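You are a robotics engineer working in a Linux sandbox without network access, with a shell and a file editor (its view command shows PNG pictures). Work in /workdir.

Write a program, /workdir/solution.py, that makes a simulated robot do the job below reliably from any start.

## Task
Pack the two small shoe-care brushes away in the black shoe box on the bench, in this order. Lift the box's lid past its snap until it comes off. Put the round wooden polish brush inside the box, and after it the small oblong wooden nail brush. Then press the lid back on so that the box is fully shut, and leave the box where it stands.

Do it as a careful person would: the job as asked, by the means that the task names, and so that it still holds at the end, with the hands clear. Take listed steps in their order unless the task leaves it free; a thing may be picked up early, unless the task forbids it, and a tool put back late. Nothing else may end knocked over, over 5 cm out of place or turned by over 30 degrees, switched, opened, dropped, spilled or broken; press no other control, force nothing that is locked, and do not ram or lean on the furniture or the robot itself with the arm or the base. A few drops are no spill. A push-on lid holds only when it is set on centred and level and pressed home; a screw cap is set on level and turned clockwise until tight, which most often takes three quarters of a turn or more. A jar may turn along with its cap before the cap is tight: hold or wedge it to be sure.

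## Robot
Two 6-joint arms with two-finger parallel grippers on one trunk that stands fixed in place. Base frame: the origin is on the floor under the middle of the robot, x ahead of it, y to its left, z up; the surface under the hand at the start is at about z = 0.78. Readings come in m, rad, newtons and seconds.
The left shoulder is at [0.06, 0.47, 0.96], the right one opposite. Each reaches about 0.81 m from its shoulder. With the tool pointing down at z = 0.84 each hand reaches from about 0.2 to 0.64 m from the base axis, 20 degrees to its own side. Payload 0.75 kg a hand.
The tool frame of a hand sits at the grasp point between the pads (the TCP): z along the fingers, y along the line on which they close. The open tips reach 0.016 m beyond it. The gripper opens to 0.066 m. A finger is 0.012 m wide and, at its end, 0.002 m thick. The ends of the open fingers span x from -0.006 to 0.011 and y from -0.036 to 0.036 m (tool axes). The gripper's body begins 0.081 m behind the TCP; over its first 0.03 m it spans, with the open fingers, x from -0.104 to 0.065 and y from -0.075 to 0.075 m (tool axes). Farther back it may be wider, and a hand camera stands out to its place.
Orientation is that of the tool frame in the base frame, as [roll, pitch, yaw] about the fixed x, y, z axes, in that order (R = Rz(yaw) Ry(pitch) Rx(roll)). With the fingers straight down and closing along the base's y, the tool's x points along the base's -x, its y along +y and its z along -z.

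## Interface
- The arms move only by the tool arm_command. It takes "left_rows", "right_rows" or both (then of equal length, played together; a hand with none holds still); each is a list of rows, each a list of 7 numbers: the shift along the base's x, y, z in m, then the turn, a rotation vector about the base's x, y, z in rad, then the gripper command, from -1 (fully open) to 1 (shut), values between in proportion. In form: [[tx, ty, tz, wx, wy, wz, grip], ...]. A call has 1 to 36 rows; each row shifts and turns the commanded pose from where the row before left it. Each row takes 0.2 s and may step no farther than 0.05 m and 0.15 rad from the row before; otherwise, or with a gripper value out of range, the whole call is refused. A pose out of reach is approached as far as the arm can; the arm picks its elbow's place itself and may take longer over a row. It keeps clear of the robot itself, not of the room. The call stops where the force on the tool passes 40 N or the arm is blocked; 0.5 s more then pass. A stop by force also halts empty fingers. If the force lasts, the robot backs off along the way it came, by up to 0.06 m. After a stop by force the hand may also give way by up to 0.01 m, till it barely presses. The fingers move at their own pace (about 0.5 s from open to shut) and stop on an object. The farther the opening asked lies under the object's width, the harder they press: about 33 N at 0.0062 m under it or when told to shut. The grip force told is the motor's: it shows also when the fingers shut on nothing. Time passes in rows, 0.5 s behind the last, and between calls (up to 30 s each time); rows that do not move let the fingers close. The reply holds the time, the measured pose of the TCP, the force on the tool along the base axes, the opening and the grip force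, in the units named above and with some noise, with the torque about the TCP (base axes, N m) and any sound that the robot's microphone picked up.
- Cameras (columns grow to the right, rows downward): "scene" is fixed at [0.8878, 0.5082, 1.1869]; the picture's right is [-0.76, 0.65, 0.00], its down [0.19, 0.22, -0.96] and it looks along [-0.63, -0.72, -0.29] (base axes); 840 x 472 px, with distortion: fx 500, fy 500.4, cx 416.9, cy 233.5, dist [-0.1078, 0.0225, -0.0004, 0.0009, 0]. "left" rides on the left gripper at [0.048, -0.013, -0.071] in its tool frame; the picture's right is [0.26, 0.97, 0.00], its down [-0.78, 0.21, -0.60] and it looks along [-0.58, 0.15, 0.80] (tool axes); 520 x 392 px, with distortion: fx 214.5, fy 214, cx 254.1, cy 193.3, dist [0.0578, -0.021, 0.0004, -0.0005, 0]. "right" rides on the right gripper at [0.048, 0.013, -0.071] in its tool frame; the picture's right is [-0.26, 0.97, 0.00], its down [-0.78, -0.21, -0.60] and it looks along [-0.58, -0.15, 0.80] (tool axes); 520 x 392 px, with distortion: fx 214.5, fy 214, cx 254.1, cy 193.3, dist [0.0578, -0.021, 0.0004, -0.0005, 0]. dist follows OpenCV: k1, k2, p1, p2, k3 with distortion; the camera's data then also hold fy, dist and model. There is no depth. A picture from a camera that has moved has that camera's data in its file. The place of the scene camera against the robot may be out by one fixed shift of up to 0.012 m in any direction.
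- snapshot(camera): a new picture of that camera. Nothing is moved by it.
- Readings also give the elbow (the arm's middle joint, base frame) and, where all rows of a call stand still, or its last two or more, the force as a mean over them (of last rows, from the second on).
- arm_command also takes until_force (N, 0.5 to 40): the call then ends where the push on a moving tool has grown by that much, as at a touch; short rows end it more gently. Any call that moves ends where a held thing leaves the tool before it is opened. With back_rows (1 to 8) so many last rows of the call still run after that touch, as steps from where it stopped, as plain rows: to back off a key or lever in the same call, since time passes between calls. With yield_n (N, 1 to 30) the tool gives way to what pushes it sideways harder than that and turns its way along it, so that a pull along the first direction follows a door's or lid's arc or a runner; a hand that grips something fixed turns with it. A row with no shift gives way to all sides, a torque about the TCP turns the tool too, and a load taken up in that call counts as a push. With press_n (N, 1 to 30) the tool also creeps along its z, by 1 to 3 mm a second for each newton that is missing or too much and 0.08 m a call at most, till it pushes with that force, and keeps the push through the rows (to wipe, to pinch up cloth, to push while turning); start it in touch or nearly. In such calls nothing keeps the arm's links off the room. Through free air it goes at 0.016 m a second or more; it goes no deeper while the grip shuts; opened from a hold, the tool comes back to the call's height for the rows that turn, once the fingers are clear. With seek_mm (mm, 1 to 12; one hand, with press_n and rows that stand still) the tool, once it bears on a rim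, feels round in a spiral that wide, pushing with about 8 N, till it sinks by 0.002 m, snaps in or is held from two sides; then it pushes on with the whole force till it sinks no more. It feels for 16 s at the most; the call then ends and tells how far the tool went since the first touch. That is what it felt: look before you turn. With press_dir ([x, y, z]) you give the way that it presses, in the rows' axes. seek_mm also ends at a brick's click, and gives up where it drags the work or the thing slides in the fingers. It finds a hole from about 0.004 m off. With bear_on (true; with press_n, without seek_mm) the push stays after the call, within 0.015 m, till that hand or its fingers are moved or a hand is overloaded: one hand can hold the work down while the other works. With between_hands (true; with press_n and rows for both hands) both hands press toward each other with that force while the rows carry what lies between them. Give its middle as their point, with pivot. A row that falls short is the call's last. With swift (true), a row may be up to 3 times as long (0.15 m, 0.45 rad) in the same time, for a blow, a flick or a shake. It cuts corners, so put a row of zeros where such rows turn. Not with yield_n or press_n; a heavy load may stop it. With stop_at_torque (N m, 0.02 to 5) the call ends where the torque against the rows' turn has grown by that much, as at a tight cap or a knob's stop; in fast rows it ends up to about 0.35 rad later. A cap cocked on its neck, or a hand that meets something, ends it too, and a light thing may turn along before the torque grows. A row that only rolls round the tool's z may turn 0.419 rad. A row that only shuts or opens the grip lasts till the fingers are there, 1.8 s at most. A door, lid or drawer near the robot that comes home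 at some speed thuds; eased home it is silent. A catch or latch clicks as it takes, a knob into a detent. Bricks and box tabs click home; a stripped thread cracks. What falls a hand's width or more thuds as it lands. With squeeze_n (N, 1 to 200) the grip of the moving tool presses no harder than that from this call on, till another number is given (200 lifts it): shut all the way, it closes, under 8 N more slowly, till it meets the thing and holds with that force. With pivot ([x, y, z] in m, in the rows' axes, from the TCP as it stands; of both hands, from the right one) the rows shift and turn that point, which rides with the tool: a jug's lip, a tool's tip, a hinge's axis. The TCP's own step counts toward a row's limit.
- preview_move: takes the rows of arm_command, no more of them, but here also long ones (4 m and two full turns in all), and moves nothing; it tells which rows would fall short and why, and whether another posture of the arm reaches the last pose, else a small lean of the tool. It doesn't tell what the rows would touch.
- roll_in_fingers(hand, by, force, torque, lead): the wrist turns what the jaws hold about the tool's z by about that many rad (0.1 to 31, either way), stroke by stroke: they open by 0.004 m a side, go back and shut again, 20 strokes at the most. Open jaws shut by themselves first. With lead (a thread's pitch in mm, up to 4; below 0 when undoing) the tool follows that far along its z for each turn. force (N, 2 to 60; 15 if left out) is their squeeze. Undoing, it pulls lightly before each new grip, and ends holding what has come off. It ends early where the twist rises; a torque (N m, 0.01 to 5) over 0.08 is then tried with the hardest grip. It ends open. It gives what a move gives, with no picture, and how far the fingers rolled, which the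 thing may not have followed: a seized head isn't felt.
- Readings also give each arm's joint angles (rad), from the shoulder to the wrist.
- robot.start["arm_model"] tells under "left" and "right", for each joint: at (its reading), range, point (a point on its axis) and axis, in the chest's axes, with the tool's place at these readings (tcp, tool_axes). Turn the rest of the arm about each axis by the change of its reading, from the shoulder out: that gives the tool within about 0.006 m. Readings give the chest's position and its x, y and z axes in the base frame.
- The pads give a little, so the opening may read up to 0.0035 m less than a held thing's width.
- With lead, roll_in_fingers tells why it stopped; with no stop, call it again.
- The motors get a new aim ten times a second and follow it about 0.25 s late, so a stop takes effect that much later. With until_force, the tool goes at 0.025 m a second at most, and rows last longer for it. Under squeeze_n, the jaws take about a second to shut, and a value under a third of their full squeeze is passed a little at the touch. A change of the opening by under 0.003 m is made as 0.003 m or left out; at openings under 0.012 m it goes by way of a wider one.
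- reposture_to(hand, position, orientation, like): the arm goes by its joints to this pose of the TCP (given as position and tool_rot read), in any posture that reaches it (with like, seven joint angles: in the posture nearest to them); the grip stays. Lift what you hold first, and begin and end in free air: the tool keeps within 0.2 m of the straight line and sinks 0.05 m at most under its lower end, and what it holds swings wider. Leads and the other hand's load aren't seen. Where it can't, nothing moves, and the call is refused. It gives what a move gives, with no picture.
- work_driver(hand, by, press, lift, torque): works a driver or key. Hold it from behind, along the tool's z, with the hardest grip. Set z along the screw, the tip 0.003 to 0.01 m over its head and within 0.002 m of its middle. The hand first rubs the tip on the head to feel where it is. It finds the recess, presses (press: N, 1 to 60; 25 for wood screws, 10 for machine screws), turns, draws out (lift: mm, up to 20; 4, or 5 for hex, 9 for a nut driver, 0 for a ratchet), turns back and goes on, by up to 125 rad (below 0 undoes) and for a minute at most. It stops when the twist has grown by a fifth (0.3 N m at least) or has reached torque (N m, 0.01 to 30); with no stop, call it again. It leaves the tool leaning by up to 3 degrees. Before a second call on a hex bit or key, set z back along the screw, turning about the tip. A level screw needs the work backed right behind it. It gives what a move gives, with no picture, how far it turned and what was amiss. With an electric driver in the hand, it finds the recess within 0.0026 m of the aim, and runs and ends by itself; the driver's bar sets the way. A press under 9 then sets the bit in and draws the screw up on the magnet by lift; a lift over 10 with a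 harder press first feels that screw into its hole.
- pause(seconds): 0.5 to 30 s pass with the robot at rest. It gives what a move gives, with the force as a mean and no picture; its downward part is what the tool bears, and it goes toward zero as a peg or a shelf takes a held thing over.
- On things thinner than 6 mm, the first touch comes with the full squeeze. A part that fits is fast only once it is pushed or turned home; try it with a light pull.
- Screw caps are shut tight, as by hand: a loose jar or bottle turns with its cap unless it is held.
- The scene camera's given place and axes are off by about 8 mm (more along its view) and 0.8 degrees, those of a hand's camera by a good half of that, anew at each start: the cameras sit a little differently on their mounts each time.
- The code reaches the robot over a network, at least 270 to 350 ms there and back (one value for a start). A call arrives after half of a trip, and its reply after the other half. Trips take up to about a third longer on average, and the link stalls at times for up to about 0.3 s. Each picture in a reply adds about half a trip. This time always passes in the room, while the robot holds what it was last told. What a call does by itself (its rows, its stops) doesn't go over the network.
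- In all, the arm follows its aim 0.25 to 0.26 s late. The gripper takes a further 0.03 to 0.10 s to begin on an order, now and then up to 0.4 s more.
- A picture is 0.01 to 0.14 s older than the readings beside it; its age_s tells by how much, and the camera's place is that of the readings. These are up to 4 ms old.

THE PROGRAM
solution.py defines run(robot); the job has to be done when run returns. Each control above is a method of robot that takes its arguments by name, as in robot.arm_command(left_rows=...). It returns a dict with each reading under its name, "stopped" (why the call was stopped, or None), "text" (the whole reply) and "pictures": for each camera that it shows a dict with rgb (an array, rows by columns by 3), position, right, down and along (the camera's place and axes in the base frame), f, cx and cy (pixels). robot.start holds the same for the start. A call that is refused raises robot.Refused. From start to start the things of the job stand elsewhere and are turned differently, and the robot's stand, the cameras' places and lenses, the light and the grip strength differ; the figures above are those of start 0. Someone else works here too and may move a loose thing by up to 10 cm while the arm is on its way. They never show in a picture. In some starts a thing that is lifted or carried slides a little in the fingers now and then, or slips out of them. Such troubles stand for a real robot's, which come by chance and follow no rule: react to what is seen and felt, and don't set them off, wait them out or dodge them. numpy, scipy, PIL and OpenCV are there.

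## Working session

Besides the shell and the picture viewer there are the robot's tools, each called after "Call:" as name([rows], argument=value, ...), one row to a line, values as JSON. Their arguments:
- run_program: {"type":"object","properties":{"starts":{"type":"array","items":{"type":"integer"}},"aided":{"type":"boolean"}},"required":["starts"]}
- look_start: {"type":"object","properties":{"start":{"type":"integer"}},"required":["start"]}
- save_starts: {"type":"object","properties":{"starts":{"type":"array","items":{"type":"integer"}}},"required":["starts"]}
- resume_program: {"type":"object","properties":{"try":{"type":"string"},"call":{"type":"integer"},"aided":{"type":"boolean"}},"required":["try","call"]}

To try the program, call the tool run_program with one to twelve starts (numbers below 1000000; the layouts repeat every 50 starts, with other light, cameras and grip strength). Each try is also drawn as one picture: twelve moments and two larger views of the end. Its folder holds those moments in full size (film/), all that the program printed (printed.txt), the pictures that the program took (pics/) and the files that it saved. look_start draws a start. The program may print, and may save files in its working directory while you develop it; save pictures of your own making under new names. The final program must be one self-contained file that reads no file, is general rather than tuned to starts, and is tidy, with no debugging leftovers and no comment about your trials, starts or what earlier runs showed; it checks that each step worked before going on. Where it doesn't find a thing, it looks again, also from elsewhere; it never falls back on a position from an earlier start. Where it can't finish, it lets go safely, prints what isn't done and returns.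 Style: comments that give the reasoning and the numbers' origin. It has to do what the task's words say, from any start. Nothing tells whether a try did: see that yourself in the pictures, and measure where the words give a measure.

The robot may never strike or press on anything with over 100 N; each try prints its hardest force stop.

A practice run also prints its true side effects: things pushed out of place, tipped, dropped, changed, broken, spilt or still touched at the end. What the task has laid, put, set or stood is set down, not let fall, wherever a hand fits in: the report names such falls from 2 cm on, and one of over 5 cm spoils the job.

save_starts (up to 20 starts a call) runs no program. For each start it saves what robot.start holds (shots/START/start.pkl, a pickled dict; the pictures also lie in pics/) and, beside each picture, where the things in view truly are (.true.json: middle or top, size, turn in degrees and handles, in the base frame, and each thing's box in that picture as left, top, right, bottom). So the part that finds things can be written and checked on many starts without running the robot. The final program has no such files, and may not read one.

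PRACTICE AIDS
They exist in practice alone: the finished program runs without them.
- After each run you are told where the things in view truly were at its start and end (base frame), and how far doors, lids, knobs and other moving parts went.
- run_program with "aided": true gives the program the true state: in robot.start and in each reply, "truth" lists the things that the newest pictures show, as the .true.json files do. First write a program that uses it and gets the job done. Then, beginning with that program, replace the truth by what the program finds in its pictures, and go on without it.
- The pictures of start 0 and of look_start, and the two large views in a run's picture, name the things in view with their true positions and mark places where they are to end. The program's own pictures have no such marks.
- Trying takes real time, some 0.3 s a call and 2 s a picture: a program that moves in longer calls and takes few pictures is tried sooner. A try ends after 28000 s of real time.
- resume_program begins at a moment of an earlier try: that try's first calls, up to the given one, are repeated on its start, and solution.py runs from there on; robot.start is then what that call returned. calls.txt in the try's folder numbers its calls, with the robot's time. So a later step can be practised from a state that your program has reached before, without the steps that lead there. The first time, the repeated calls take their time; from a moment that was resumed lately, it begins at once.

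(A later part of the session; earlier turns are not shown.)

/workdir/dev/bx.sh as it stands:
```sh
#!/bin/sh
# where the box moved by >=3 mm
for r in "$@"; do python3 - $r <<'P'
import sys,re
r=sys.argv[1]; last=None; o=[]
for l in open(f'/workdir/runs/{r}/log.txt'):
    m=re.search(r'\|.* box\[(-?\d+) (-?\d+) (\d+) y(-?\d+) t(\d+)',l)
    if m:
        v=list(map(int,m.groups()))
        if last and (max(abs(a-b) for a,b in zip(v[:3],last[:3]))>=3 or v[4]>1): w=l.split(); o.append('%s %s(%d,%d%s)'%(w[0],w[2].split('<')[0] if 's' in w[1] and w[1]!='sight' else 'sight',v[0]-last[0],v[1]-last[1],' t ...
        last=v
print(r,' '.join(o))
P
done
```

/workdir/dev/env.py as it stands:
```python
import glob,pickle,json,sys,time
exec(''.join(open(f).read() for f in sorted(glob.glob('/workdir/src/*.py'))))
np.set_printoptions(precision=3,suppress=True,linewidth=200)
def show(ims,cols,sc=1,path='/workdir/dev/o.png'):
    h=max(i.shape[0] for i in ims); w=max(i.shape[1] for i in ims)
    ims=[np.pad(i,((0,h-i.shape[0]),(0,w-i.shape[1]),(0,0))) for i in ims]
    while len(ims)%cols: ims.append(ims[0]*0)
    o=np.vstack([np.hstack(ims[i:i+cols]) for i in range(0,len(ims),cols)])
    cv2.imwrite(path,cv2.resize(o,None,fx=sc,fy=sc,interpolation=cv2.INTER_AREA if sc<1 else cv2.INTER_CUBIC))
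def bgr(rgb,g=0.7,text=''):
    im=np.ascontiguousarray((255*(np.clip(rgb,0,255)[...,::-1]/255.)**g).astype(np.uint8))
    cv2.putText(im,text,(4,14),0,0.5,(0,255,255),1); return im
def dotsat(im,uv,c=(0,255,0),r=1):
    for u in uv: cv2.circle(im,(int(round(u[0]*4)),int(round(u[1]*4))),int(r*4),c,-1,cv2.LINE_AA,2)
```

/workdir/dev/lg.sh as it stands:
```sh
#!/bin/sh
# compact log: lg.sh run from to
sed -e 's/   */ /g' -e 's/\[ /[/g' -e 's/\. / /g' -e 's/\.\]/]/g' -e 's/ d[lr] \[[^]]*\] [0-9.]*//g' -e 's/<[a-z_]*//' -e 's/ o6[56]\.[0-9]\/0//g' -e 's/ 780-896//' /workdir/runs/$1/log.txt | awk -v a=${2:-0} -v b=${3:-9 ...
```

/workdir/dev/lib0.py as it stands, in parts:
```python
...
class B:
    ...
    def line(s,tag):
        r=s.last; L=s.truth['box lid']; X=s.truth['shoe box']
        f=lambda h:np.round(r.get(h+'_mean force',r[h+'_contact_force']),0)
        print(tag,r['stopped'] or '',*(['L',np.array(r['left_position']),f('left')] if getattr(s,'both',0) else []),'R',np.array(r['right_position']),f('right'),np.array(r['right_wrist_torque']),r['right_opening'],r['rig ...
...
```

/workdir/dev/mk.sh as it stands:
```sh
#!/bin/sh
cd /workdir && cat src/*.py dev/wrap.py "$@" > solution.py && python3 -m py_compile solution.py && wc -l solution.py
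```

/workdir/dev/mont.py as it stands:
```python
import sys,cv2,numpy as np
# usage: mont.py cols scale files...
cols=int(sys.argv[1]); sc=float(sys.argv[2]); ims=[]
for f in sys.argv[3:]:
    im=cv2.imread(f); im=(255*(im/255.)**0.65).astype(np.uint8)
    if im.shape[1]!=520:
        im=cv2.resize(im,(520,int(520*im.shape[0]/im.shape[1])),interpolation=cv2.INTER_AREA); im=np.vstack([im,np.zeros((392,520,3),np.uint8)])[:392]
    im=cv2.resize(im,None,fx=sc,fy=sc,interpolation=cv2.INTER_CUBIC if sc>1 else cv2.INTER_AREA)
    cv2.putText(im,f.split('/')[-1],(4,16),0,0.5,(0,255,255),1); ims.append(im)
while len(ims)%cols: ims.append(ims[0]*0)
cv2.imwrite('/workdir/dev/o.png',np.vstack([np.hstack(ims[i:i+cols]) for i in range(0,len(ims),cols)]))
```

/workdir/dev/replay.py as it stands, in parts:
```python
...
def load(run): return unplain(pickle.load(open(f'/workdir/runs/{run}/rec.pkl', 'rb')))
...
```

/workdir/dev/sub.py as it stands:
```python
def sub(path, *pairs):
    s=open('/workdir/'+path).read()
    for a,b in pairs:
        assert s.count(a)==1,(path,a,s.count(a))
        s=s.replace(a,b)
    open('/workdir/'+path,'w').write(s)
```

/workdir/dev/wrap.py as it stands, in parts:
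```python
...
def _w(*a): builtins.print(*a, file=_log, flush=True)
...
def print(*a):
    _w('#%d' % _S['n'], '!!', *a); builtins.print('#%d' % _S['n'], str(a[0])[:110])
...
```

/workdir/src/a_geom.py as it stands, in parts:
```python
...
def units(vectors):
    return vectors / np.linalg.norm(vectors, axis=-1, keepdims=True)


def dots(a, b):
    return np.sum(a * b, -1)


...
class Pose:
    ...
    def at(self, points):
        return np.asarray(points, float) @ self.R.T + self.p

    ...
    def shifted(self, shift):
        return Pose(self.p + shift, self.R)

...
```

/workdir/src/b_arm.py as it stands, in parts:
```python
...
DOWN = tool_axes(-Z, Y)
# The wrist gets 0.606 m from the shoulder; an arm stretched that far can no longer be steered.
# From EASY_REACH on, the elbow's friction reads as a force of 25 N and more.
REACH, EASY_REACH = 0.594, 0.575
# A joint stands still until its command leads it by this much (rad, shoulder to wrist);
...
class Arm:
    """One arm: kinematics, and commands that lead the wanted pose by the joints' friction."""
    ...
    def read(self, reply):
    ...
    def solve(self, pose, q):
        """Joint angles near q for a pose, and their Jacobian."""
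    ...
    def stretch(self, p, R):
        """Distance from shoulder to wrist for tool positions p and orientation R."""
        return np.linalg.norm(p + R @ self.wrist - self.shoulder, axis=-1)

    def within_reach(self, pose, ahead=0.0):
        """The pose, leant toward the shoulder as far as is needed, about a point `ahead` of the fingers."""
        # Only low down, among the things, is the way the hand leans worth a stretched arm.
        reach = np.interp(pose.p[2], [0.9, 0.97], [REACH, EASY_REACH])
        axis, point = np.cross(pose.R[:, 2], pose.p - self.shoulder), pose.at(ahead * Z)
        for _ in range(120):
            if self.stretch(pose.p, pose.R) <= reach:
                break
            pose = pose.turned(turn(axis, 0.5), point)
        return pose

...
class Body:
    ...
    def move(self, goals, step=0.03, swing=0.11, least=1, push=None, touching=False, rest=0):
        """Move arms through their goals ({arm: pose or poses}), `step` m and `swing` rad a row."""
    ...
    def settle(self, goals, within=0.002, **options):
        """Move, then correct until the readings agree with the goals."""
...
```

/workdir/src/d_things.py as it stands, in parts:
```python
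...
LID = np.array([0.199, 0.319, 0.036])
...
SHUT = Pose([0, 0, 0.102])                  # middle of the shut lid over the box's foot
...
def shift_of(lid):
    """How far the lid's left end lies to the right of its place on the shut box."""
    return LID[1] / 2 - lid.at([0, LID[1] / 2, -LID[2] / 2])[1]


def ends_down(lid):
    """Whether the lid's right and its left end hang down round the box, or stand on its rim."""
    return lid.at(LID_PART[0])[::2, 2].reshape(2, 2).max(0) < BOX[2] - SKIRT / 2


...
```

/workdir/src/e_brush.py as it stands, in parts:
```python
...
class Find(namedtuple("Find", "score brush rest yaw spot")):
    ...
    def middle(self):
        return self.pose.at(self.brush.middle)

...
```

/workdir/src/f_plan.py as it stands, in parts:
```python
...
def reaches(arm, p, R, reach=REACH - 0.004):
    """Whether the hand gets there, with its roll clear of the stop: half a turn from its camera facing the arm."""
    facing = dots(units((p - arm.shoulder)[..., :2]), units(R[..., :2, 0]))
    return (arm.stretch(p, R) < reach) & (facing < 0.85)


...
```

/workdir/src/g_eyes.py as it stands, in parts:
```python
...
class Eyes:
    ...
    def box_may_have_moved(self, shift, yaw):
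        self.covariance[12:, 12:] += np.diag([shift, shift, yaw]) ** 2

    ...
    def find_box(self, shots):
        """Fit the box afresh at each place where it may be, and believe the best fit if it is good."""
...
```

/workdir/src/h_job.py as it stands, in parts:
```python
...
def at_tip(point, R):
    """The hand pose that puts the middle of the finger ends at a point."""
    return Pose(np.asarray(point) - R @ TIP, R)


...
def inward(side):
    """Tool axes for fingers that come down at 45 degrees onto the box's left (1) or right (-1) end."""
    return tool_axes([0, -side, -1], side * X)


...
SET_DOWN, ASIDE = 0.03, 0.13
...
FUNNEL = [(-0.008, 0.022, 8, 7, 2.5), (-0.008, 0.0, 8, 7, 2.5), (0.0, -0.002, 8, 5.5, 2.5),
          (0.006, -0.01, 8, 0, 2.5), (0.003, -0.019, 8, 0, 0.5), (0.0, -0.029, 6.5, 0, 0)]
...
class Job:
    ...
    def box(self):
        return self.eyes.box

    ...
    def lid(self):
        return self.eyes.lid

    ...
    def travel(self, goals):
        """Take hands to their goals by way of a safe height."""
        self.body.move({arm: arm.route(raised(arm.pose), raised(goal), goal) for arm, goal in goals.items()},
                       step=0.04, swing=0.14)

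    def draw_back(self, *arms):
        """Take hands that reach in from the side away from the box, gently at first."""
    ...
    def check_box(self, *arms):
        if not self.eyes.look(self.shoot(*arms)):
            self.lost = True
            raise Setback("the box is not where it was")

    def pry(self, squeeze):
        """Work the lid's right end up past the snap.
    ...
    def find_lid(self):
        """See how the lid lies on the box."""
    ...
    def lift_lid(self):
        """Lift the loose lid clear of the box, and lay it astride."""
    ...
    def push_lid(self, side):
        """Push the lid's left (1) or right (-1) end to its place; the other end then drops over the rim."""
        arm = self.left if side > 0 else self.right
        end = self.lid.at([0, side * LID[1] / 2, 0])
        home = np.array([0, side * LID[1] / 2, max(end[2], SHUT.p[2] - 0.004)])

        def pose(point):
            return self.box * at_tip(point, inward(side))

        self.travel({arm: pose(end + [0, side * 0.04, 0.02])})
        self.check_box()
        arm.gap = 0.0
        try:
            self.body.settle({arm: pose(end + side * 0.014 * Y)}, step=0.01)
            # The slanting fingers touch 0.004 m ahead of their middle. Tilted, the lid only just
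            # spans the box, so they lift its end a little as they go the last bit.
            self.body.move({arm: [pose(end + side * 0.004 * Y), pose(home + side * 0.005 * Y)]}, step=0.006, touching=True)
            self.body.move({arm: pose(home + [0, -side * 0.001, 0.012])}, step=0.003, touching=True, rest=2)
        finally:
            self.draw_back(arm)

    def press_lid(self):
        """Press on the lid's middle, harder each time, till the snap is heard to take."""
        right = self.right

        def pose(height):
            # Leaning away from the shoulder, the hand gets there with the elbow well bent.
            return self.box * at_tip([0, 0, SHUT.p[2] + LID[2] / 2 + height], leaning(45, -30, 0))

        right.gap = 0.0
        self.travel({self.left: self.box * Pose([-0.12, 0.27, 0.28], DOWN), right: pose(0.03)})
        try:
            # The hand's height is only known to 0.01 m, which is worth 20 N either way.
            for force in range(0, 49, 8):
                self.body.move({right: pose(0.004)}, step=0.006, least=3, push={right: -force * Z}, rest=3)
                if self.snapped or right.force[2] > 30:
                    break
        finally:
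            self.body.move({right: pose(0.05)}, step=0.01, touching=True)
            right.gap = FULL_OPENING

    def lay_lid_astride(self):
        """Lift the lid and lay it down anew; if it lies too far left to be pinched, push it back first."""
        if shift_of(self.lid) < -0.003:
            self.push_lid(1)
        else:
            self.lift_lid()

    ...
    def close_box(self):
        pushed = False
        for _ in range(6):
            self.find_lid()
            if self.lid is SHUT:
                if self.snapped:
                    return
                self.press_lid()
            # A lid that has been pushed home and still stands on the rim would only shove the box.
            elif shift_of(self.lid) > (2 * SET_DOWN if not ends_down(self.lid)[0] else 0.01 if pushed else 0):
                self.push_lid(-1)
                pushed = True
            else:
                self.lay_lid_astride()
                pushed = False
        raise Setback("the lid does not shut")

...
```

```bash
cd /workdir; cat dev/x_lid.py; cat > dev/x_push.py <<'EOF'
KEEP=False
class Job(Job):
    def push2(self, var):
        arm, side = self.right, -1
        end = self.lid.at([0, side * LID[1] / 2, 0])
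        home = np.array([0, side * LID[1] / 2, SHUT.p[2] - (0.010 if var=='L' else 0.004)])
        pose = lambda point: self.box * at_tip(point, inward(side))
        self.travel({arm: pose(end + [0, side * 0.04, 0.02])})
        self.check_box(); arm.gap = 0.0
        self.body.settle({arm: pose(end + side * 0.014 * Y)}, step=0.01)
        _w('#%d'%_S['n'], 'VARIANT', var)
        if var=='L':
            self.body.move({arm: [pose(home + side * 0.005 * Y)]}, step=0.006, touching=True)
            for k in (1,2,3,4):
                self.body.move({arm: pose(home + [0, side*(0.005-0.002*k), 0.004*k])}, step=0.003, touching=True)
        else:
            self.body.move({arm: [pose(home + side * 0.002 * Y)]}, step=0.006, touching=True)
            here, out = arm.pose, side*self.box.R[:,1]
            self.body.move({arm: [here.shifted(out*0.005), here.shifted(out*0.005 - 0.03*Z), here.shifted(-out*0.005 - 0.03*Z)]}, step=0.005, touching=True)
            for k in (1,2,3):
                self.body.move({arm: here.shifted(-out*0.005 - (0.03-0.007*k)*Z)}, step=0.004, touching=True)
        self.draw_back(arm)
    def work(self):
        self.find_box()
        while self.snapped: self.pry(18)
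        self.find_lid()
        for var in 'LULU':
            if self.lid is SHUT: self.lift_lid(); self.find_lid()
            self.push2(var); self.find_lid(); print(var, 'shut' if self.lid is SHUT else 'NOT')
EOF
sh dev/mk.sh dev/x_push.py
```

```text
UPTO='lid'
1828 solution.py
```

Call:
run_program(starts=[17,19], aided=true)

```text
start 17: the program ran to its end; ended at 290 s after 181 calls; force stops 0; side effects: none; picture: runs/027_start17/film.png
truly, at the start (base frame, m): shoe box middle [0.51, -0.1, 0.838], turned -90.0 degrees; round polish brush middle [0.637, 0.165, 0.811], turned 93.0 degrees; nail brush middle [0.501, 0.193, 0.797], turned 92.0 degrees; box lid middle [0.51, -0.1, 0.882], turned -90.0 degrees
truly, at the end (base frame, m): shoe box middle [0.51, -0.057, 0.838], turned -90.0 degrees; round polish brush middle [0.637, 0.165, 0.811], turned 93.0 degrees; nail brush middle [0.501, 0.193, 0.797], turned 92.0 degrees; box lid middle [0.51, -0.057, 0.883], turned -91.0 degrees
truly, parts that move: right bench drawer slides from 0 (shut) to 320 (open) mm: 0 at the start, 0 to 0 on the way, 0 at the end; left bench drawer slides from 0 (shut) to 320 (open) mm: 0 at the start, 0 to 0 on the way, 0 at the end
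#63 L
#103 U
#142 L
#181 U

start 19: the program ran to its end; ended at 285 s after 182 calls; force stops 0; side effects: none; picture: runs/027_start19/film.png
truly, at the start (base frame, m): shoe box middle [0.46, -0.15, 0.838], turned -90.0 degrees; round polish brush middle [0.565, 0.051, 0.811], turned 3.0 degrees; nail brush middle [0.353, 0.089, 0.797], turned -53.0 degrees; box lid middle [0.46, -0.15, 0.882], turned -90.0 degrees
truly, at the end (base frame, m): shoe box middle [0.457, -0.11, 0.838], turned -89.0 degrees; round polish brush middle [0.569, 0.057, 0.811], turned -2.0 degrees; nail brush middle [0.353, 0.089, 0.797], turned -53.0 degrees; box lid middle [0.457, -0.109, 0.883], turned -89.0 degrees; crumb of dried mud middle [0.515, -0.82, 0.786], turned -50.0 degrees
#63 L
#102 U
#141 L
#182 U
```

```bash
cd /workdir; for s in 17 19; do grep -E "VARIANT|push2" runs/027_start$s/log.txt | grep -v "travel" | sed -e 's/   */ /g' -e 's/\[ /[/g' -e 's/ F\[[^]]*\]//' -e 's/ o[0-9.\/]* |//' -e 's/push2//' -e 's/ [0-9]*s / /' -e 's/ round\[.*//' -e 's/ nail\[.*//' -e 's/y-[0-9]* //g' -e 's/ t0 780-896//' | cut -c1-90; done
```

```text
#52  R[504 -326 892] 
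#53  R[504 -324 890] 
#53 VARIANT L
#54  R[506 -284 888] lid[515 -98 883 t0 865-901]
#55  R[506 -282 890] lid[515 -95 883 t0 865-901] box[515 -96 838]
#56  R[506 -280 894] lid[515 -93 883 t0 865-901] box[515 -94 838]
#57  R[506 -278 898] lid[515 -92 883 t0 865-901] box[515 -92 838]
#58  R[507 -277 904] lid[515 -90 883 t0 865-901] box[515 -90 838]
#59 draw_back< R[507 -292 903] 
#60 draw_back< R[506 -337 903] 
#92  R[503 -315 890] 
#93  R[502 -313 891] 
#93 VARIANT U
#94  R[504 -271 893] lid[514 -85 897 t6 863-932] box[514 -83 838]
#95  R[505 -267 863] 
#96  R[505 -268 869] 
#97  R[503 -267 875] lid[514 -82 883 t0 865-901]
#98  R[506 -267 883] lid[515 -81 886 t2 863-909] box[515 -81 838]
#99 draw_back< R[505 -283 882] lid[515 -81 883 t0 865-901]
#100 draw_back< R[505 -328 881] 
#131  R[500 -305 890] 
#132  R[500 -303 891] 
#132 VARIANT L
#133  R[503 -262 888] lid[512 -74 883 t0 865-901]
#134  R[503 -261 889] lid[512 -73 883 t0 865-901] box[512 -73 838]
#135  R[502 -260 892] lid[512 -72 883 t0 865-901] box[512 -72 838]
#136  R[502 -257 898] lid[512 -68 883 t0 865-901] box[512 -69 838]
#137  R[502 -255 900] lid[512 -67 883 t0 865-901] box[512 -67 838]
#138 draw_back< R[502 -270 899] 
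#139 draw_back< R[501 -315 899] 
#170  R[499 -295 892] 
#171  R[499 -291 890] 
#171 VARIANT U
#172  R[501 -248 893] lid[509 -61 897 t6 863-932] box[510 -58 838]
#173  R[500 -244 863] lid[509 -60 897 t6 863-932]
#174  R[499 -244 869] 
#175  R[500 -244 875] lid[510 -58 883 t0 865-902]
#176  R[499 -245 881] lid[509 -57 886 t1 863-908]
#177 draw_back< R[498 -260 880] lid[510 -57 883 t0 865-901] box[510 -57 838]
#178 draw_back< R[496 -305 879] 
#52  R[451 -371 892] 
#53  R[454 -369 891] 
#53 VARIANT L
#54  R[454 -326 886] lid[463 -144 883 t0 865-901] box[463 -145 838]
#55  R[455 -324 890] lid[463 -143 883 t0 865-901] box[463 -143 838]
#56  R[456 -322 894] lid[463 -140 883 t0 865-901] box[463 -141 838]
#57  R[456 -321 897] lid[463 -139 883 t0 865-901] box[463 -139 838]
#58  R[456 -319 902] lid[463 -137 883 t0 865-901] box[463 -137 838]
#59 draw_back< R[456 -333 903] 
#60 draw_back< R[456 -378 901] 
#92  R[455 -356 890] 
#92 VARIANT U
#93  R[455 -312 892] lid[462 -132 897 t6 863-932] box[462 -130 838]
#94  R[454 -307 862] 
#95  R[454 -307 869] 
#96  R[455 -307 874] lid[462 -129 883 t0 865-901]
#97  R[454 -308 881] lid[462 -128 886 t1 865-908] box[462 -129 838]
#98 draw_back< R[453 -323 881] lid[462 -129 883 t0 865-901]
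#99 draw_back< R[454 -367 882] 
#130  R[456 -350 890] 
#131  R[456 -348 890] 
#131 VARIANT L
#132  R[454 -307 885] lid[460 -127 889 t3 863-914]
#133  R[457 -305 891] lid[460 -125 883 t0 865-901] box[460 -125 838]
#134  R[457 -303 895] lid[460 -123 883 t0 865-901] box[460 -124 838]
#135  R[458 -301 900] lid[459 -121 883 t0 865-901] box[459 -121 838]
#136  R[457 -299 903] lid[459 -119 883 t0 865-901] box[459 -120 838]
#137 draw_back< R[456 -316 903] 
#138 draw_back< R[456 -361 904] 
#170  R[457 -338 891] 
#171  R[456 -336 890] 
#172  R[456 -336 891] 
#172 VARIANT U
#173  R[457 -292 893] lid[457 -113 897 t6 863-932] box[457 -111 838]
#174  R[457 -287 862] 
#175  R[457 -287 869] 
#176  R[456 -286 875] lid[457 -110 885 t1 865-905]
#177  R[454 -288 880] lid[457 -109 886 t1 863-908] box[457 -110 838]
#178 draw_back< R[453 -304 880] lid[457 -109 883 t0 865-901]
#179 draw_back< R[454 -347 879] 
```

```bash
cd /workdir; cat > dev/t9.py <<'EOF'
exec(open('/workdir/dev/replay.py').read())
st=pickle.load(open('/workdir/shots/19/start.pkl','rb')); arm=Arm('left',st)
print(np.array(st['arm_model']['left']['range'])[arm.joints].T, arm.q)
print(np.array(arm.points)); print(np.array(arm.axes)); print(arm.wrist)
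for r in load('026_start19'):
    if r['n'] in (93,100,102): 
        p=r['arms']['left'][0]; print(r['n'],p.p,p.R[:,2],p.R[:,0],arm.solve(p,arm.q)[0], arm.stretch(p.p,p.R))
EOF
python3 dev/t9.py; grep -h "out of reach" runs/02*/log.txt | cut -c1-220 | sort | uniq -c | head
```

```text
[[-3.054 -1.815  0.035 -3.054 -1.833 -3.054]
 [ 3.054  1.222  3.107  3.054  2.199  3.054]] [1.059 0.349 1.021 0.002 1.785 1.058]
[[0.06  0.47  0.912]
 [0.06  0.47  0.96 ]
 [0.138 0.332 1.222]
 [0.233 0.161 1.262]
 [0.281 0.075 1.282]
 [0.281 0.076 1.177]]
[[ 0.     0.    -1.   ]
 [ 0.872  0.489  0.   ]
 [ 0.872  0.489  0.   ]
 [-0.479  0.855 -0.2  ]
 [ 0.872  0.489 -0.001]
 [ 0.007 -0.01   1.   ]]
[-0.  -0.  -0.2]
93 [0.327 0.137 0.872] [ 0.36  -0.508 -0.782] [-0.572  0.543 -0.615] [ 0.869  0.137  2.262  0.632  0.089 -0.545] 0.3102883305250943
100 [0.333 0.138 0.873] [ 0.36  -0.542 -0.759] [-0.532  0.55  -0.644] [ 0.836  0.141  2.272  1.298  0.1   -1.27 ] 0.3077561420289066
102 [0.343 0.121 0.853] [ 0.388 -0.536 -0.749] [-0.535  0.531 -0.657] [ 0.868  0.243  2.224  2.31   0.069 -2.247] 0.32032150738538645
      1 #40 >> ["right hand out of reach, approached as far as the arm can: row 1 (row 1: the arm can't take that pose from this posture; short by 0.0 m and 0.07 rad)"]
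      1 #94 !! Setback: a pose was out of reach
      1 #94 >> ["left hand out of reach, approached as far as the arm can: row 3 (row 3: the arm can't take that pose from this posture; short by 0.01 m and 0.017 rad)"]
```

```bash
cd /workdir; cat > /tmp/ed.py <<'EOF'
from sub import sub
sub('src/h_job.py',
('''        home = np.array([0, side * LID[1] / 2, max(end[2], SHUT.p[2] - 0.004)])
''','''        # Pushed low on its skirt, the lid drops most readily.
        home = np.array([0, side * LID[1] / 2, max(end[2] - 0.004, SHUT.p[2] - 0.01)])
'''),
('''            # The slanting fingers touch 0.004 m ahead of their middle. Tilted, the lid only just
            # spans the box, so they lift its end a little as they go the last bit.
            self.body.move({arm: [pose(end + side * 0.004 * Y), pose(home + side * 0.005 * Y)]}, step=0.006, touching=True)
            self.body.move({arm: pose(home + [0, -side * 0.001, 0.012])}, step=0.003, touching=True, rest=2)
''','''            # The slanting fingers touch 0.004 m ahead of their middle.
            self.body.move({arm: [pose(end + side * 0.004 * Y), pose(home + side * 0.002 * Y)]}, step=0.006, touching=True)
            # Tilted, the lid only just spans the box. So the fingers go down to the wall, and up it
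            # again to lift the skirt by about 0.01 m, which lets the other end clear the rim.
            way = [(0.005, 0), (0.005, -0.026), (-0.005, -0.026), (-0.005, -0.006)]
            self.body.move({arm: [arm.pose.shifted(self.box.R @ [0, side * y, z]) for y, z in way]},
                           step=0.005, touching=True, rest=2)
'''),
('''            self.body.move({right: pose(0.05)}, step=0.01, touching=True)
''','''            self.body.move({right: pose(0.05)}, step=0.01, touching=True)
            self.eyes.box_may_have_moved(0.005, 0.02)
'''),
('''        pushed = False
        for _ in range(6):''','''        pushes = 0
        for _ in range(8):'''),
('''            # A lid that has been pushed home and still stands on the rim would only shove the box.
            elif shift_of(self.lid) > (2 * SET_DOWN if not ends_down(self.lid)[0] else 0.01 if pushed else 0):
                self.push_lid(-1)
                pushed = True
            else:
                self.lay_lid_astride()
                pushed = False
''','''            elif pushes < 3 and (ends_down(self.lid)[0] or shift_of(self.lid) > 2 * SET_DOWN):
                self.push_lid(-1)
                pushes += 1
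            else:
                self.lay_lid_astride()
                pushes = 0
'''))
sub('src/b_arm.py',
('''    def within_reach(self''','''    def bend(self, p, R):
        """Sine of the angle by which the fingers point under the forearm's line.

        Near 0 two axes of the wrist line up, and it would have to whirl to follow a short way.
        """
        way = p + R @ self.wrist - self.shoulder
        length = np.linalg.norm(way, axis=-1, keepdims=True)
        # Upper arm and forearm are equally long.
        pitch = np.arcsin(way[..., 2:] / length) - np.arccos(np.minimum(length / FULL_STRETCH, 1))
        return dots(R[..., 2], units(way * [1, 1, 0]) * np.sin(pitch) - Z * np.cos(pitch))

    def within_reach(self'''),
('''# The wrist gets 0.606 m from the shoulder; an arm stretched that far can no longer be steered.
# From EASY_REACH on, the elbow's friction reads as a force of 25 N and more.
REACH, EASY_REACH = 0.594, 0.575''','''# Distances from shoulder to wrist. Past REACH an arm can no longer be steered, and from
# EASY_REACH on, the elbow's friction reads as a force of 25 N and more.
FULL_STRETCH, REACH, EASY_REACH = 0.606, 0.594, 0.575'''))
sub('src/f_plan.py',
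("    return (arm.stretch(p, R) < reach) & (facing < 0.85)","    return (arm.stretch(p, R) < reach) & (facing < 0.85) & (arm.bend(p, R) > 0.3)"))
EOF
cd dev; PYTHONPATH=. python3 /tmp/ed.py; cd ..; sh dev/mk.sh; cat >> dev/t9.py <<'EOF'
for r in load('026_start19')[::4]:
    p=r['arms']['left'][0]; q=arm.solve(p,arm.q)[0]; print(round(float(arm.bend(p.p,p.R)),2), round(np.sin(q[4])*np.cos(q[3]),2),end=' | ')
EOF
python3 dev/t9.py | tail -1
```

```text
1814 solution.py
0.98 0.98 | 0.99 0.99 | 0.99 0.99 | 1.0 1.0 | 0.56 0.56 | 0.87 0.86 | 0.04 0.03 | 0.99 0.99 | 0.99 0.99 | 
```

Call:
run_program(starts=[0,1,2,4,5,7,12,15,16,18,64,69], aided=true)

```text
start 0: the program ran to its end; ended at 265 s after 138 calls; force stops 0; side effects: nail brush was let fall 4 cm into its place; picture: runs/028_start0/film.png
truly, at the start (base frame, m): shoe box middle [0.51, -0.1, 0.838], turned -90.0 degrees; round polish brush middle [0.572, 0.146, 0.811], turned 137.0 degrees; nail brush middle [0.475, 0.135, 0.797], turned 118.0 degrees; box lid middle [0.51, -0.1, 0.882], turned -90.0 degrees
truly, at the end (base frame, m): shoe box middle [0.513, -0.095, 0.838], turned -91.0 degrees; box lid middle [0.513, -0.095, 0.882], turned -91.0 degrees
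truly, parts that move: right bench drawer slides from 0 (shut) to 320 (open) mm: 0 at the start, 0 to 0 on the way, 0 at the end; left bench drawer slides from 0 (shut) to 320 (open) mm: 0 at the start, 0 to 0 on the way, 0 at the end
#138 Done.

start 1: the program ran to its end; ended at 281 s after 141 calls; force stops 0; side effects: none; picture: runs/028_start1/film.png
truly, at the start (base frame, m): shoe box middle [0.46, -0.05, 0.838], turned -90.0 degrees; round polish brush middle [0.542, 0.164, 0.811], turned 27.0 degrees; nail brush middle [0.268, 0.145, 0.797], turned 22.0 degrees; box lid middle [0.46, -0.05, 0.882], turned -90.0 degrees
truly, at the end (base frame, m): shoe box middle [0.465, -0.05, 0.838], turned -89.0 degrees; box lid middle [0.465, -0.05, 0.882], turned -89.0 degrees
truly, parts that move: left bench drawer slides from 0 (shut) to 320 (open) mm: 0 at the start, 0 to 0 on the way, 0 at the end
#141 Done.

start 2: the program ran to its end; ended at 265 s after 136 calls; force stops 0; side effects: none; picture: runs/028_start2/film.png
truly, at the start (base frame, m): shoe box middle [0.46, -0.1, 0.838], turned -90.0 degrees; round polish brush middle [0.579, 0.183, 0.811], turned -55.0 degrees; nail brush middle [0.299, 0.2, 0.797], turned 173.0 degrees; box lid middle [0.46, -0.1, 0.882], turned -90.0 degrees
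truly, at the end (base frame, m): shoe box middle [0.462, -0.09, 0.838], turned -89.0 degrees; box lid middle [0.462, -0.09, 0.882], turned -89.0 degrees
#136 Done.

start 4: the program ran to its end; ended at 268 s after 133 calls; force stops 0; side effects: none; picture: runs/028_start4/film.png
truly, at the start (base frame, m): shoe box middle [0.46, -0.05, 0.838], turned -90.0 degrees; round polish brush middle [0.646, 0.196, 0.811], turned -56.0 degrees; nail brush middle [0.437, 0.291, 0.797], turned -82.0 degrees; box lid middle [0.46, -0.05, 0.882], turned -90.0 degrees
truly, at the end (base frame, m): shoe box middle [0.465, -0.043, 0.838], turned -90.0 degrees; box lid middle [0.465, -0.043, 0.882], turned -90.0 degrees
#133 Done.

start 5: the program ran to its end; ended at 258 s after 135 calls; force stops 0; side effects: none; picture: runs/028_start5/film.png
truly, at the start (base frame, m): shoe box middle [0.51, -0.1, 0.838], turned -90.0 degrees; round polish brush middle [0.586, 0.233, 0.811], turned 57.0 degrees; nail brush middle [0.34, 0.21, 0.797], turned -31.0 degrees; box lid middle [0.51, -0.1, 0.882], turned -90.0 degrees
truly, at the end (base frame, m): shoe box middle [0.514, -0.096, 0.838], turned -89.0 degrees; box lid middle [0.514, -0.096, 0.882], turned -89.0 degrees
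truly, parts that move: right bench drawer slides from 0 (shut) to 320 (open) mm: 0 at the start, 0 to 0 on the way, 0 at the end; left bench drawer slides from 0 (shut) to 320 (open) mm: 0 at the start, 0 to 0 on the way, 0 at the end
#135 Done.

start 7: the program ran to its end; ended at 283 s after 141 calls; force stops 0; side effects: none; picture: runs/028_start7/film.png
truly, at the start (base frame, m): shoe box middle [0.46, -0.05, 0.838], turned -90.0 degrees; round polish brush middle [0.565, 0.31, 0.811], turned -26.0 degrees; nail brush middle [0.4, 0.277, 0.797], turned 147.0 degrees; box lid middle [0.46, -0.05, 0.882], turned -90.0 degrees
truly, at the end (base frame, m): shoe box middle [0.467, -0.042, 0.838], turned -89.0 degrees; box lid middle [0.467, -0.042, 0.882], turned -89.0 degrees
#71 Setback: the round polish brush is not where it was
#141 Done.

start 12: the program ran to its end; ended at 301 s after 161 calls; force stops 0; side effects: none; picture: runs/028_start12/film.png
truly, at the start (base frame, m): shoe box middle [0.46, -0.05, 0.838], turned -90.0 degrees; round polish brush middle [0.626, 0.158, 0.811], turned -107.0 degrees; nail brush middle [0.305, 0.202, 0.797], turned -180.0 degrees; box lid middle [0.46, -0.05, 0.882], turned -90.0 degrees
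truly, at the end (base frame, m): shoe box middle [0.464, -0.049, 0.838], turned -88.0 degrees; box lid middle [0.464, -0.049, 0.882], turned -89.0 degrees
#161 Done.

start 15: the program ran to its end; ended at 372 s after 156 calls; force stops 0; side effects: none; picture: runs/028_start15/film.png
truly, at the start (base frame, m): shoe box middle [0.46, -0.1, 0.838], turned -90.0 degrees; round polish brush middle [0.619, 0.138, 0.811], turned 152.0 degrees; nail brush middle [0.379, 0.211, 0.797], turned -96.0 degrees; box lid middle [0.46, -0.1, 0.882], turned -90.0 degrees
truly, at the end (base frame, m): shoe box middle [0.466, -0.097, 0.838], turned -90.0 degrees; round polish brush middle [0.683, 0.092, 0.811], turned 151.0 degrees; nail brush middle [0.379, 0.211, 0.797], turned -96.0 degrees; box lid middle [0.464, -0.227, 0.886], turned -90.0 degrees; black polish lid middle [0.805, 0.22, 0.799], turned -90.0 degrees; black polish tin middle [0.805, 0.22, 0.79], turned -90.0 degrees; black school shoe middle [0.611, 0.387, 0.822], turned -89.0 degrees; plastic bath mug middle [0.942, 0.151, 0.838], turned -100.0 degrees; sponge middle [0.87, -0.04, 0.796]; black school shoe middle [0.622, 0.501, 0.823], turned -87.0 degrees; steel basin middle [0.885, 0.42, 0.819], turned -90.0 degrees; crumb of dried mud middle [0.506, -0.847, 0.787], turned 30.0 degrees
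truly, parts that move: left bench drawer slides from 0 (shut) to 320 (open) mm: 0 at the start, 0 to 0 on the way, 0 at the end
#71 Setback: the round polish brush is not where it was
#75 Setback: the round polish brush cannot be reached
#85 Setback: the round polish brush cannot be reached
#95 Setback: the round polish brush cannot be reached
#105 Setback: the round polish brush cannot be reached
#115 Setback: the round polish brush cannot be reached
#125 Setback: the round polish brush cannot be reached
#135 Setback: the round polish brush cannot be reached
#145 Setback: the round polish brush cannot be reached
#155 Setback: the round polish brush cannot be reached
#156 Not done: put the round polish brush in; put the nail brush in; press the lid back on

start 16: the program ran to its end; ended at 259 s after 134 calls; force stops 0; side effects: none; picture: runs/028_start16/film.png
truly, at the start (base frame, m): shoe box middle [0.46, -0.1, 0.838], turned -90.0 degrees; round polish brush middle [0.484, 0.155, 0.811], turned -153.0 degrees; nail brush middle [0.369, 0.194, 0.797], turned -52.0 degrees; box lid middle [0.46, -0.1, 0.882], turned -90.0 degrees
truly, at the end (base frame, m): shoe box middle [0.46, -0.096, 0.838], turned -90.0 degrees; box lid middle [0.46, -0.096, 0.882], turned -90.0 degrees
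#134 Done.

start 18: the program ran to its end; ended at 305 s after 160 calls; force stops 0; side effects: none; picture: runs/028_start18/film.png
truly, at the start (base frame, m): shoe box middle [0.46, -0.05, 0.838], turned -90.0 degrees; round polish brush middle [0.536, 0.15, 0.811], turned -44.0 degrees; nail brush middle [0.305, 0.255, 0.797], turned -107.0 degrees; box lid middle [0.46, -0.05, 0.882], turned -90.0 degrees
truly, at the end (base frame, m): shoe box middle [0.462, -0.045, 0.838], turned -90.0 degrees; box lid middle [0.462, -0.045, 0.882], turned -90.0 degrees
truly, parts that move: left bench drawer slides from 0 (shut) to 320 (open) mm: 0 at the start, 0 to 0 on the way, 0 at the end
#54 Setback: the box is not where it was
#118 Setback: the box is not where it was
#160 Done.

start 64: the program ran to its end; ended at 265 s after 133 calls; force stops 0; side effects: none; picture: runs/028_start64/film.png
truly, at the start (base frame, m): shoe box middle [0.51, -0.15, 0.838], turned -90.0 degrees; round polish brush middle [0.605, 0.058, 0.811], turned 24.0 degrees; nail brush middle [0.572, 0.17, 0.797], turned -169.0 degrees; box lid middle [0.51, -0.15, 0.882], turned -90.0 degrees
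truly, at the end (base frame, m): shoe box middle [0.511, -0.148, 0.838], turned -90.0 degrees; box lid middle [0.511, -0.148, 0.882], turned -90.0 degrees
truly, parts that move: left bench drawer slides from 0 (shut) to 320 (open) mm: 0 at the start, 0 to 0 on the way, 0 at the end
#133 Done.

start 69: the program ran to its end; ended at 274 s after 139 calls; force stops 0; side effects: nail brush was let fall 3 cm into its place; picture: runs/028_start69/film.png
truly, at the start (base frame, m): shoe box middle [0.46, -0.15, 0.838], turned -90.0 degrees; round polish brush middle [0.565, 0.051, 0.811], turned 3.0 degrees; nail brush middle [0.353, 0.089, 0.797], turned -53.0 degrees; box lid middle [0.46, -0.15, 0.882], turned -90.0 degrees
truly, at the end (base frame, m): shoe box middle [0.463, -0.146, 0.838], turned -91.0 degrees; box lid middle [0.463, -0.146, 0.882], turned -91.0 degrees
truly, parts that move: left bench drawer slides from 0 (shut) to 320 (open) mm: 0 at the start, 0 to 0 on the way, 0 at the end
#139 Done.
```

```bash
cd /workdir; sh dev/bx.sh $(cd runs; ls -d 028_*) | cut -c1-200; for s in 0 5 64 69; do grep -A14 "place hand" runs/028_start$s/log.txt | grep -E "place hand|put" | sed -e 's/   */ /g' -e 's/put<pack//' -e 's/ F\[[^]]*\]//' -e 's/ lid\[[^]]*\]//' | tail -7 | grep -E "place|nail" | sed -n '1p;$p;x;$p' | cut -c1-130; done; sh dev/lg.sh 028_start18 46 58 170 | grep -v "miss \["; sh dev/lg.sh 028_start18 112 119 170 | grep -v "miss \["; grep -c "push_lid" runs/028*/log.txt | tr '\n' ' '
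```

```text
028_start0 #16 pry(5,0) #122 push_lid(0,4) #123 push_lid(0,3) #134 press_lid(-3,-2)
028_start1 #14 pry(0,3) #17 pry(7,0 t2) #18 pry(2,0 t3) #19 pry(1,-2)
028_start12 #14 pry(-1,3) #17 pry(6,1 t3) #18 pry(2,0 t5) #19 pry(0,-3 t1) #38 lift_lid(2,0 t2) #39 lift_lid(0,0 t2) #83 slide_lid_aside(-3,-7) #146 push_lid(0,6)
028_start15 #16 pry(2,0 t1) #17 pry(4,1 t3) #18 pry(1,0 t5) #19 pry(0,-1) #31 pinch_lid(0,3)
028_start16 #16 pry(5,0 t3) #17 pry(0,0 t3) #18 pry(1,-1) #40 lift_lid(-3,0) #116 push_lid(0,3) #130 press_lid(-3,-3)
028_start18 #14 pry(0,3) #17 pry(3,0 t3) #18 pry(2,0 t4) #19 pry(2,-2) #41 lift_lid(-3,0) #145 push_lid(-1,3)
028_start2 #16 pry(3,1 t1) #17 pry(5,0 t3) #18 pry(1,0 t4) #19 pry(0,-1) #40 lift_lid(-3,0) #121 push_lid(0,4)
028_start4 #17 pry(6,1 t3) #18 pry(2,1 t5) #19 pry(0,-3 t1) #20 draw_back(-2,-4) #118 push_lid(0,9)
028_start5 #14 pry(0,3) #17 pry(5,0 t3) #18 pry(2,1 t4) #19 pry(1,-2)
028_start64 #12 pry(0,3) #15 pry(5,0 t2) #16 pry(1,0 t3) #17 pry(0,-1)
028_start69 #17 pry(5,0 t3) #18 pry(2,0 t4) #19 pry(1,0) #124 push_lid(0,4)
028_start7 #17 pry(6,0 t3) #18 pry(1,1 t5) #19 pry(0,-2) #126 push_lid(0,3)
#105 190s  L[507 -16 978] o35.1/33 | nail[527 -4 955 y-120 t59 903-1007]
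#110 199s  L[508 -18 861] o48.9/0 | nail[531 -32 801 y-101 t0 784-818]
#109 197s  L[509 -18 863] o35.1/33 | nail[526 -3 839 y-108 t48 790-888]
#102 187s travel<put L[526 15 982] o34.8/33 | nail[537 -4 972 y102 t33 939-1005]
#109 197s  L[529 15 846] o48.9/0 | nail[542 4 801 y99 t0 784-818]
#108 196s  L[529 15 848] o34.8/33 | nail[539 -2 834 y102 t31 796-872]
#98 place hand [466. -82. 875.] brush [454. -80. 843.] tilt 60 stretch 0.592
#105 198s  L[466 -81 870] o49.0/0 | nail[487 -94 801 y-33 t0 784-818]
#104 197s  L[466 -80 869] o34.9/33 | nail[466 -73 837 y-17 t58 786-888]
#108 199s  L[449 -60 982] o34.8/29 | nail[459 -53 962 y61 t52 912-1012]
#113 208s  L[447 -62 860] o48.9/0 | nail[461 -78 801 y76 t0 784-818]
#112 206s  L[447 -62 861] o34.8/28 | nail[456 -51 840 y69 t41 794-887]
#46 72s draw_back R[455 -344 877] F[-11 3 5] | 
#47 75s travel L[347 48 1077] F[13 -18 7] R[461 -329 910] F[-8 0 5] | 
#49 sight [25 0] [0.39 0 ] s1.3 box [461 -60] y-0.9 lid/seat [0 -0 1] [-0.1 -0.1 0 ] | 
#49 sight [48 51] [0.59 0.7 ] s1.3 box [463 -57] y-1.0 lid/seat [-0 -34 13] [6.5 0 0.1] | 
#50 78s pinch_lid R[456 -278 875] F[-11 -1 7] | 
#51 sight [21] [0.26] s1.5 box [463 -57] y-0.9 | 
#52 80s slide_lid_aside R[457 -277 875] F[-10 0 7] | 
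#53 82s draw_back R[455 -292 873] F[-11 2 7] | 
#54 83s draw_back R[454 -337 872] F[-11 4 7] | 
#54 !! Setback: the box is not where it was
#56 sight [112] [0.62] s4.1 box [468 -54] y-0.2 | 
#57 90s travel L[379 350 1019] F[14 -4 2] R[386 -350 1017] F[11 2 2] | 
end lid[462 -45 882 y-90 t0 864-900] box[462 -45 838 y-90 t0] round[436 47 815 y-38 t0 784-846] nail[517 47 801 y-90 t0 784-818]
#112 201s pick L[317 273 805] F[2 -1 4] o60.0/0 | 
#113 203s pick L[317 273 805] F[4 -1 6] o35.2/22 | nail[302 256 797 y-106 t0 780-814]
#114 205s pick L[317 273 847] F[-4 1 -10] o35.2/22 | nail[302 255 840 y-106 t0 823-857]
#114 place hand [518 64 829] brush [524 48 816] tilt 26 stretch 0.572
#115 209s travel L[516 68 961] F[-20 21 -7] o35.2/22 | nail[509 51 947 y-84 t27 913-980]
#117 sight [35] [0.41] s3.7 box [469 -51] y-0.7 | 
#118 212s put L[518 66 992] F[3 -3 -5] o35.2/22 | nail[511 48 978 y-85 t28 945-1011]
#118 !! Setback: the box is not where it was
end lid[462 -45 882 y-90 t0 864-900] box[462 -45 838 y-90 t0] round[436 47 815 y-38 t0 784-846] nail[517 47 801 y-90 t0 784-818]
runs/028_start0/log.txt:7 runs/028_start1/log.txt:7 runs/028_start12/log.txt:7 runs/028_start15/log.txt:0 runs/028_start16/log.txt:7 runs/028_start18/log.txt:7 runs/028_start2/log.txt:7 runs/028_start4/log.txt:8 runs/028_start5/log.txt:7 runs/028_start64/log.txt:8 runs/028_start69/log.txt:6 runs/028_start7/log.txt:7 
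```

```bash
cd /workdir; sh dev/lg.sh 028_start12 30 84 170 | grep -v "miss \[" | grep -v "draw_back\|travel" | cut -c1-150| head -52; ls runs/028_start18/v051* runs/028_start18/v117*; python3 dev/mont.py 3 0.8 runs/028_start18/v051* runs/028_start18/v117*
```

```text
#30 sight [124] [0.82] s0.7 box [453 -54] y-0.2 | 
#31 50s pinch_lid R[455 -218 884] F[-9 -2 6] o34.8/30 | lid[469 -48 885 y-89 t1 863-906]
#32 54s lift_lid R[444 -255 948] F[0 2 6] o34.8/30 | lid[449 -87 973 y-86 t11 919-1026] box[468 -47 838 y-89 t0]
#34 sight [66 96] [0.81 0.79] s1.6 box [452 -55] y-0.6 lid/seat [-14 -38 87] [8.8 -6.3 2.4] | lid[448 -87 973 y-85 t11 919-1026]
#35 56s lift_lid R[443 -255 931] F[2 0 4] o34.8/30 | lid[448 -84 957 y-86 t11 904-1009]
#36 58s lift_lid R[444 -252 910] F[-5 -1 6] o34.8/30 | lid[450 -82 937 y-86 t11 883-991]
#37 60s lift_lid R[451 -253 906] F[-12 1 6] o34.8/30 | lid[455 -83 931 y-86 t10 882-981]
#38 61s lift_lid R[458 -253 902] F[-13 0 9] o34.8/30 | lid[462 -83 928 y-86 t9 882-974] box[470 -47 841 y-89 t2 780-903]
#39 63s lift_lid R[456 -254 896] F[3 -2 7] o35.1/30 | lid[461 -84 926 y-86 t11 872-979] box[470 -47 840 y-89 t2 780-901]
#40 65s lift_lid R[452 -253 888] F[4 -1 9] o35.9/30 | lid[458 -82 918 y-86 t13 859-976] box[469 -47 838 y-89 t0 780-897]
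#41 66s let_lid_go R[449 -253 880] F[3 -2 5] | lid[458 -82 910 y-86 t12 858-963] box[468 -47 838 y-89 t0]
#42 69s let_lid_go R[446 -279 875] F[-2 1 5] | lid[454 -89 909 y-84 t12 856-962]
#43 70s lift_lid R[446 -279 875] F[-3 1 4] | 
#48 sight [24 0] [0.38 0 ] s1.3 box [451 -60] y0.9 lid/seat [-0 -0 0] [0 -0 -0] | 
#48 sight [43 0] [0.5 0 ] s1.3 box [453 -57] y-0.4 lid/seat [0 -33 14] [6.7 -0 -0.1] | 
#48 sight [43 13] [0.49 0.14] s1.4 box [454 -57] y-0.4 lid/seat [0 -41 14] [6.6 -0.1 -0 ] | 
#48 sight [47 0] [0.58 0 ] s0.6 box [454 -56] y-0.6 lid/seat [0 -134 3] [10.5 -0 -0 ] | 
#48 sight [38 95] [0.51 0.83] s1.4 box [454 -56] y-0.2 lid/seat [-17 -40 26] [6.5 -9.7 3.7] | 
#48 sight [39 102] [0.51 0.89] s1.5 box [454 -56] y-0.3 lid/seat [-15 -40 26] [6.5 -9.2 4.1] | 
#48 sight [44 99] [0.56 0.89] s1.6 box [453 -56] y-0.6 lid/seat [-14 -39 27] [6.7 -8.4 4.8] | 
#49 81s pinch_lid R[451 -281 891] F[-12 0 6] | 
#50 sight [40] [0.51] s0.8 box [453 -55] y-0.5 | 
#51 83s pinch_lid R[453 -266 892] F[-2 -2 -10] | 
#52 85s pinch_lid R[452 -252 893] F[9 -2 -11] | 
#54 sight [157] [0.79] s0.7 box [454 -55] y-0.5 | 
#55 88s pinch_lid R[453 -252 894] F[5 0 -3] o35.4/30 | lid[455 -88 911 y-84 t10 863-958]
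#56 91s lift_lid R[446 -247 948] F[13 -2 -11] o34.6/28 | lid[454 -82 960 y-86 t8 921-998]
#58 sight [75 67] [0.9 0.52] s2.1 box [454 -56] y-0.5 lid/seat [-15 -32 81] [6.2 -6.1 2 ] | lid[454 -82 959 y-86 t8 921-998]
#58 sight [75 88] [0.87 0.69] s1.1 box [454 -54] y-0.2 lid/seat [-12 -32 74] [3.3 -6.7 1.7] | 
#59 94s lift_lid R[445 -253 932] F[-12 0 6] o34.6/28 | lid[453 -85 949 y-86 t9 903-994]
#60 94s lift_lid R[447 -252 932] F[-12 -1 6] o34.6/28 | lid[455 -84 950 y-86 t9 904-995]
#61 96s lift_lid R[445 -250 930] F[14 0 -10] o34.6/28 | lid[452 -82 947 y-86 t9 902-991]
#62 97s lift_lid R[444 -251 933] F[13 2 -12] o34.6/28 | lid[451 -83 949 y-86 t9 905-992]
#63 99s lift_lid R[444 -252 911] F[-12 1 6] o34.6/28 | lid[449 -84 927 y-85 t9 882-972]
#64 100s lift_lid R[454 -251 907] F[-8 0 3] o34.6/28 | lid[461 -83 922 y-86 t8 881-964]
#65 102s lift_lid R[459 -251 902] F[-12 -1 8] o34.6/28 | lid[465 -83 917 y-85 t5 882-952] box[469 -47 838 y-88 t0]
#66 103s lift_lid R[457 -252 890] F[3 0 4] o34.6/28 | lid[470 -84 904 y-88 t5 871-937]
#67 105s lift_lid R[454 -252 884] F[8 -2 0] o34.8/29 | lid[468 -84 899 y-89 t5 866-932] box[469 -47 838 y-89 t0]
#68 106s let_lid_go R[452 -250 881] F[6 0 -1] | lid[468 -84 895 y-89 t7 859-932]
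#69 109s let_lid_go R[449 -276 873] F[1 2 3] | 
#70 111s lift_lid R[449 -276 873] F[0 2 3] | 
#75 sight [30 0] [0.49 0 ] s0.6 box [454 -58] y-0.1 lid/seat [0 -0 0] [-0 -0 -0] | 
#75 sight [52 51] [0.6 0.73] s0.9 box [455 -56] y-0.2 lid/seat [-0 -36 13] [6.6 0 0.1] | 
#76 119s pinch_lid R[453 -280 876] F[-12 -1 8] | 
#77 sight [36] [0.46] s0.7 box [455 -56] y-0.2 | 
#78 121s pinch_lid R[456 -265 877] F[-10 -2 7] | 
#79 124s pinch_lid R[454 -247 878] F[8 0 -12] | 
#81 sight [138] [0.73] s0.7 box [456 -55] y-0.2 | 
#82 126s pinch_lid R[454 -247 880] F[4 0 -3] o35.1/30 | lid[468 -83 896 y-88 t7 859-932] box[468 -47 838 y-89 t0]
#83 130s slide_lid_aside R[452 -340 882] F[-10 5 8] o34.8/30 | lid[467 -178 896 y-88 t6 861-932] box[465 -54 838 y-88 t0]
#84 131s let_lid_go R[452 -341 881] F[-7 3 6] | lid[467 -180 888 y-88 t9 844-932]
end lid[464 -49 882 y-89 t0 864-900] box[464 -49 838 y-88 t0] round[472 24 815 y-157 t0 784-846] nail[425 45 801 y-90 t0 784-818]
runs/028_start18/v051_22_right.jpg
runs/028_start18/v117_68_left.jpg
runs/028_start18/v117_69_right.jpg
```

View /workdir/dev/o.png

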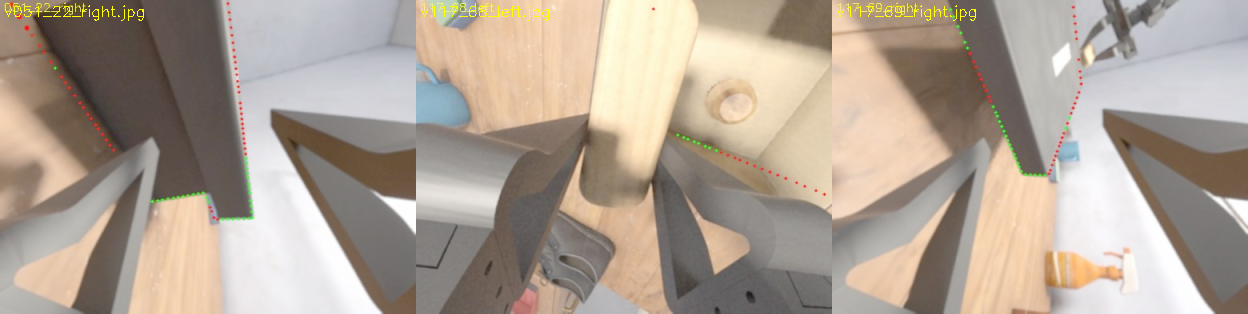

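```bash
cd /workdir; cat > dev/x_fun.py <<'EOF'
KEEP=False
OLD=FUNNEL
NEW=[(-0.014,0.022,5,9,0),(-0.014,-0.003,5,9,0),(0.007,-0.003,5,9,0),(0.008,-0.008,6,0,0),(0.004,-0.019,7,0,0),(0,-0.029,6.5,0,0)]
class Job(Job):
    err=(0,0)
    def holding_lid(self,x,z,pitch,roll,yaw):
        return super().holding_lid(x+self.err[0],z,pitch,roll,yaw+self.err[1])
    def work(self):
        global FUNNEL
        self.find_box()
        while self.snapped: self.pry(18)
        self.find_lid(); o=''
        for name,F in (('N',NEW),('O',OLD)):
          for err in ((-.004,-2),(.004,2),(-.004,2),(.004,-2)):
            for k in range(5):
                if self.lid is SHUT: break
                self.err=(0,0); FUNNEL=NEW
                try: self.push_lid(-1) if ends_down(self.lid)[0] else self.lift_lid()
                except Setback as s: _w('setback',s)
                self.find_lid()
            self.err=err; FUNNEL=F; _w('#%d'%_S['n'],'VARIANT',name,err)
            try: self.lift_lid()
            except Setback as s: o+='!'
            self.find_lid(); o+=' %s%s:%s'%(name,err,'ok' if ends_down(self.lid)[0] else 'BAD'); _w('RESULT',o)
        builtins.print(o)
EOF
sh dev/mk.sh dev/x_fun.py
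```

```text
1839 solution.py
```

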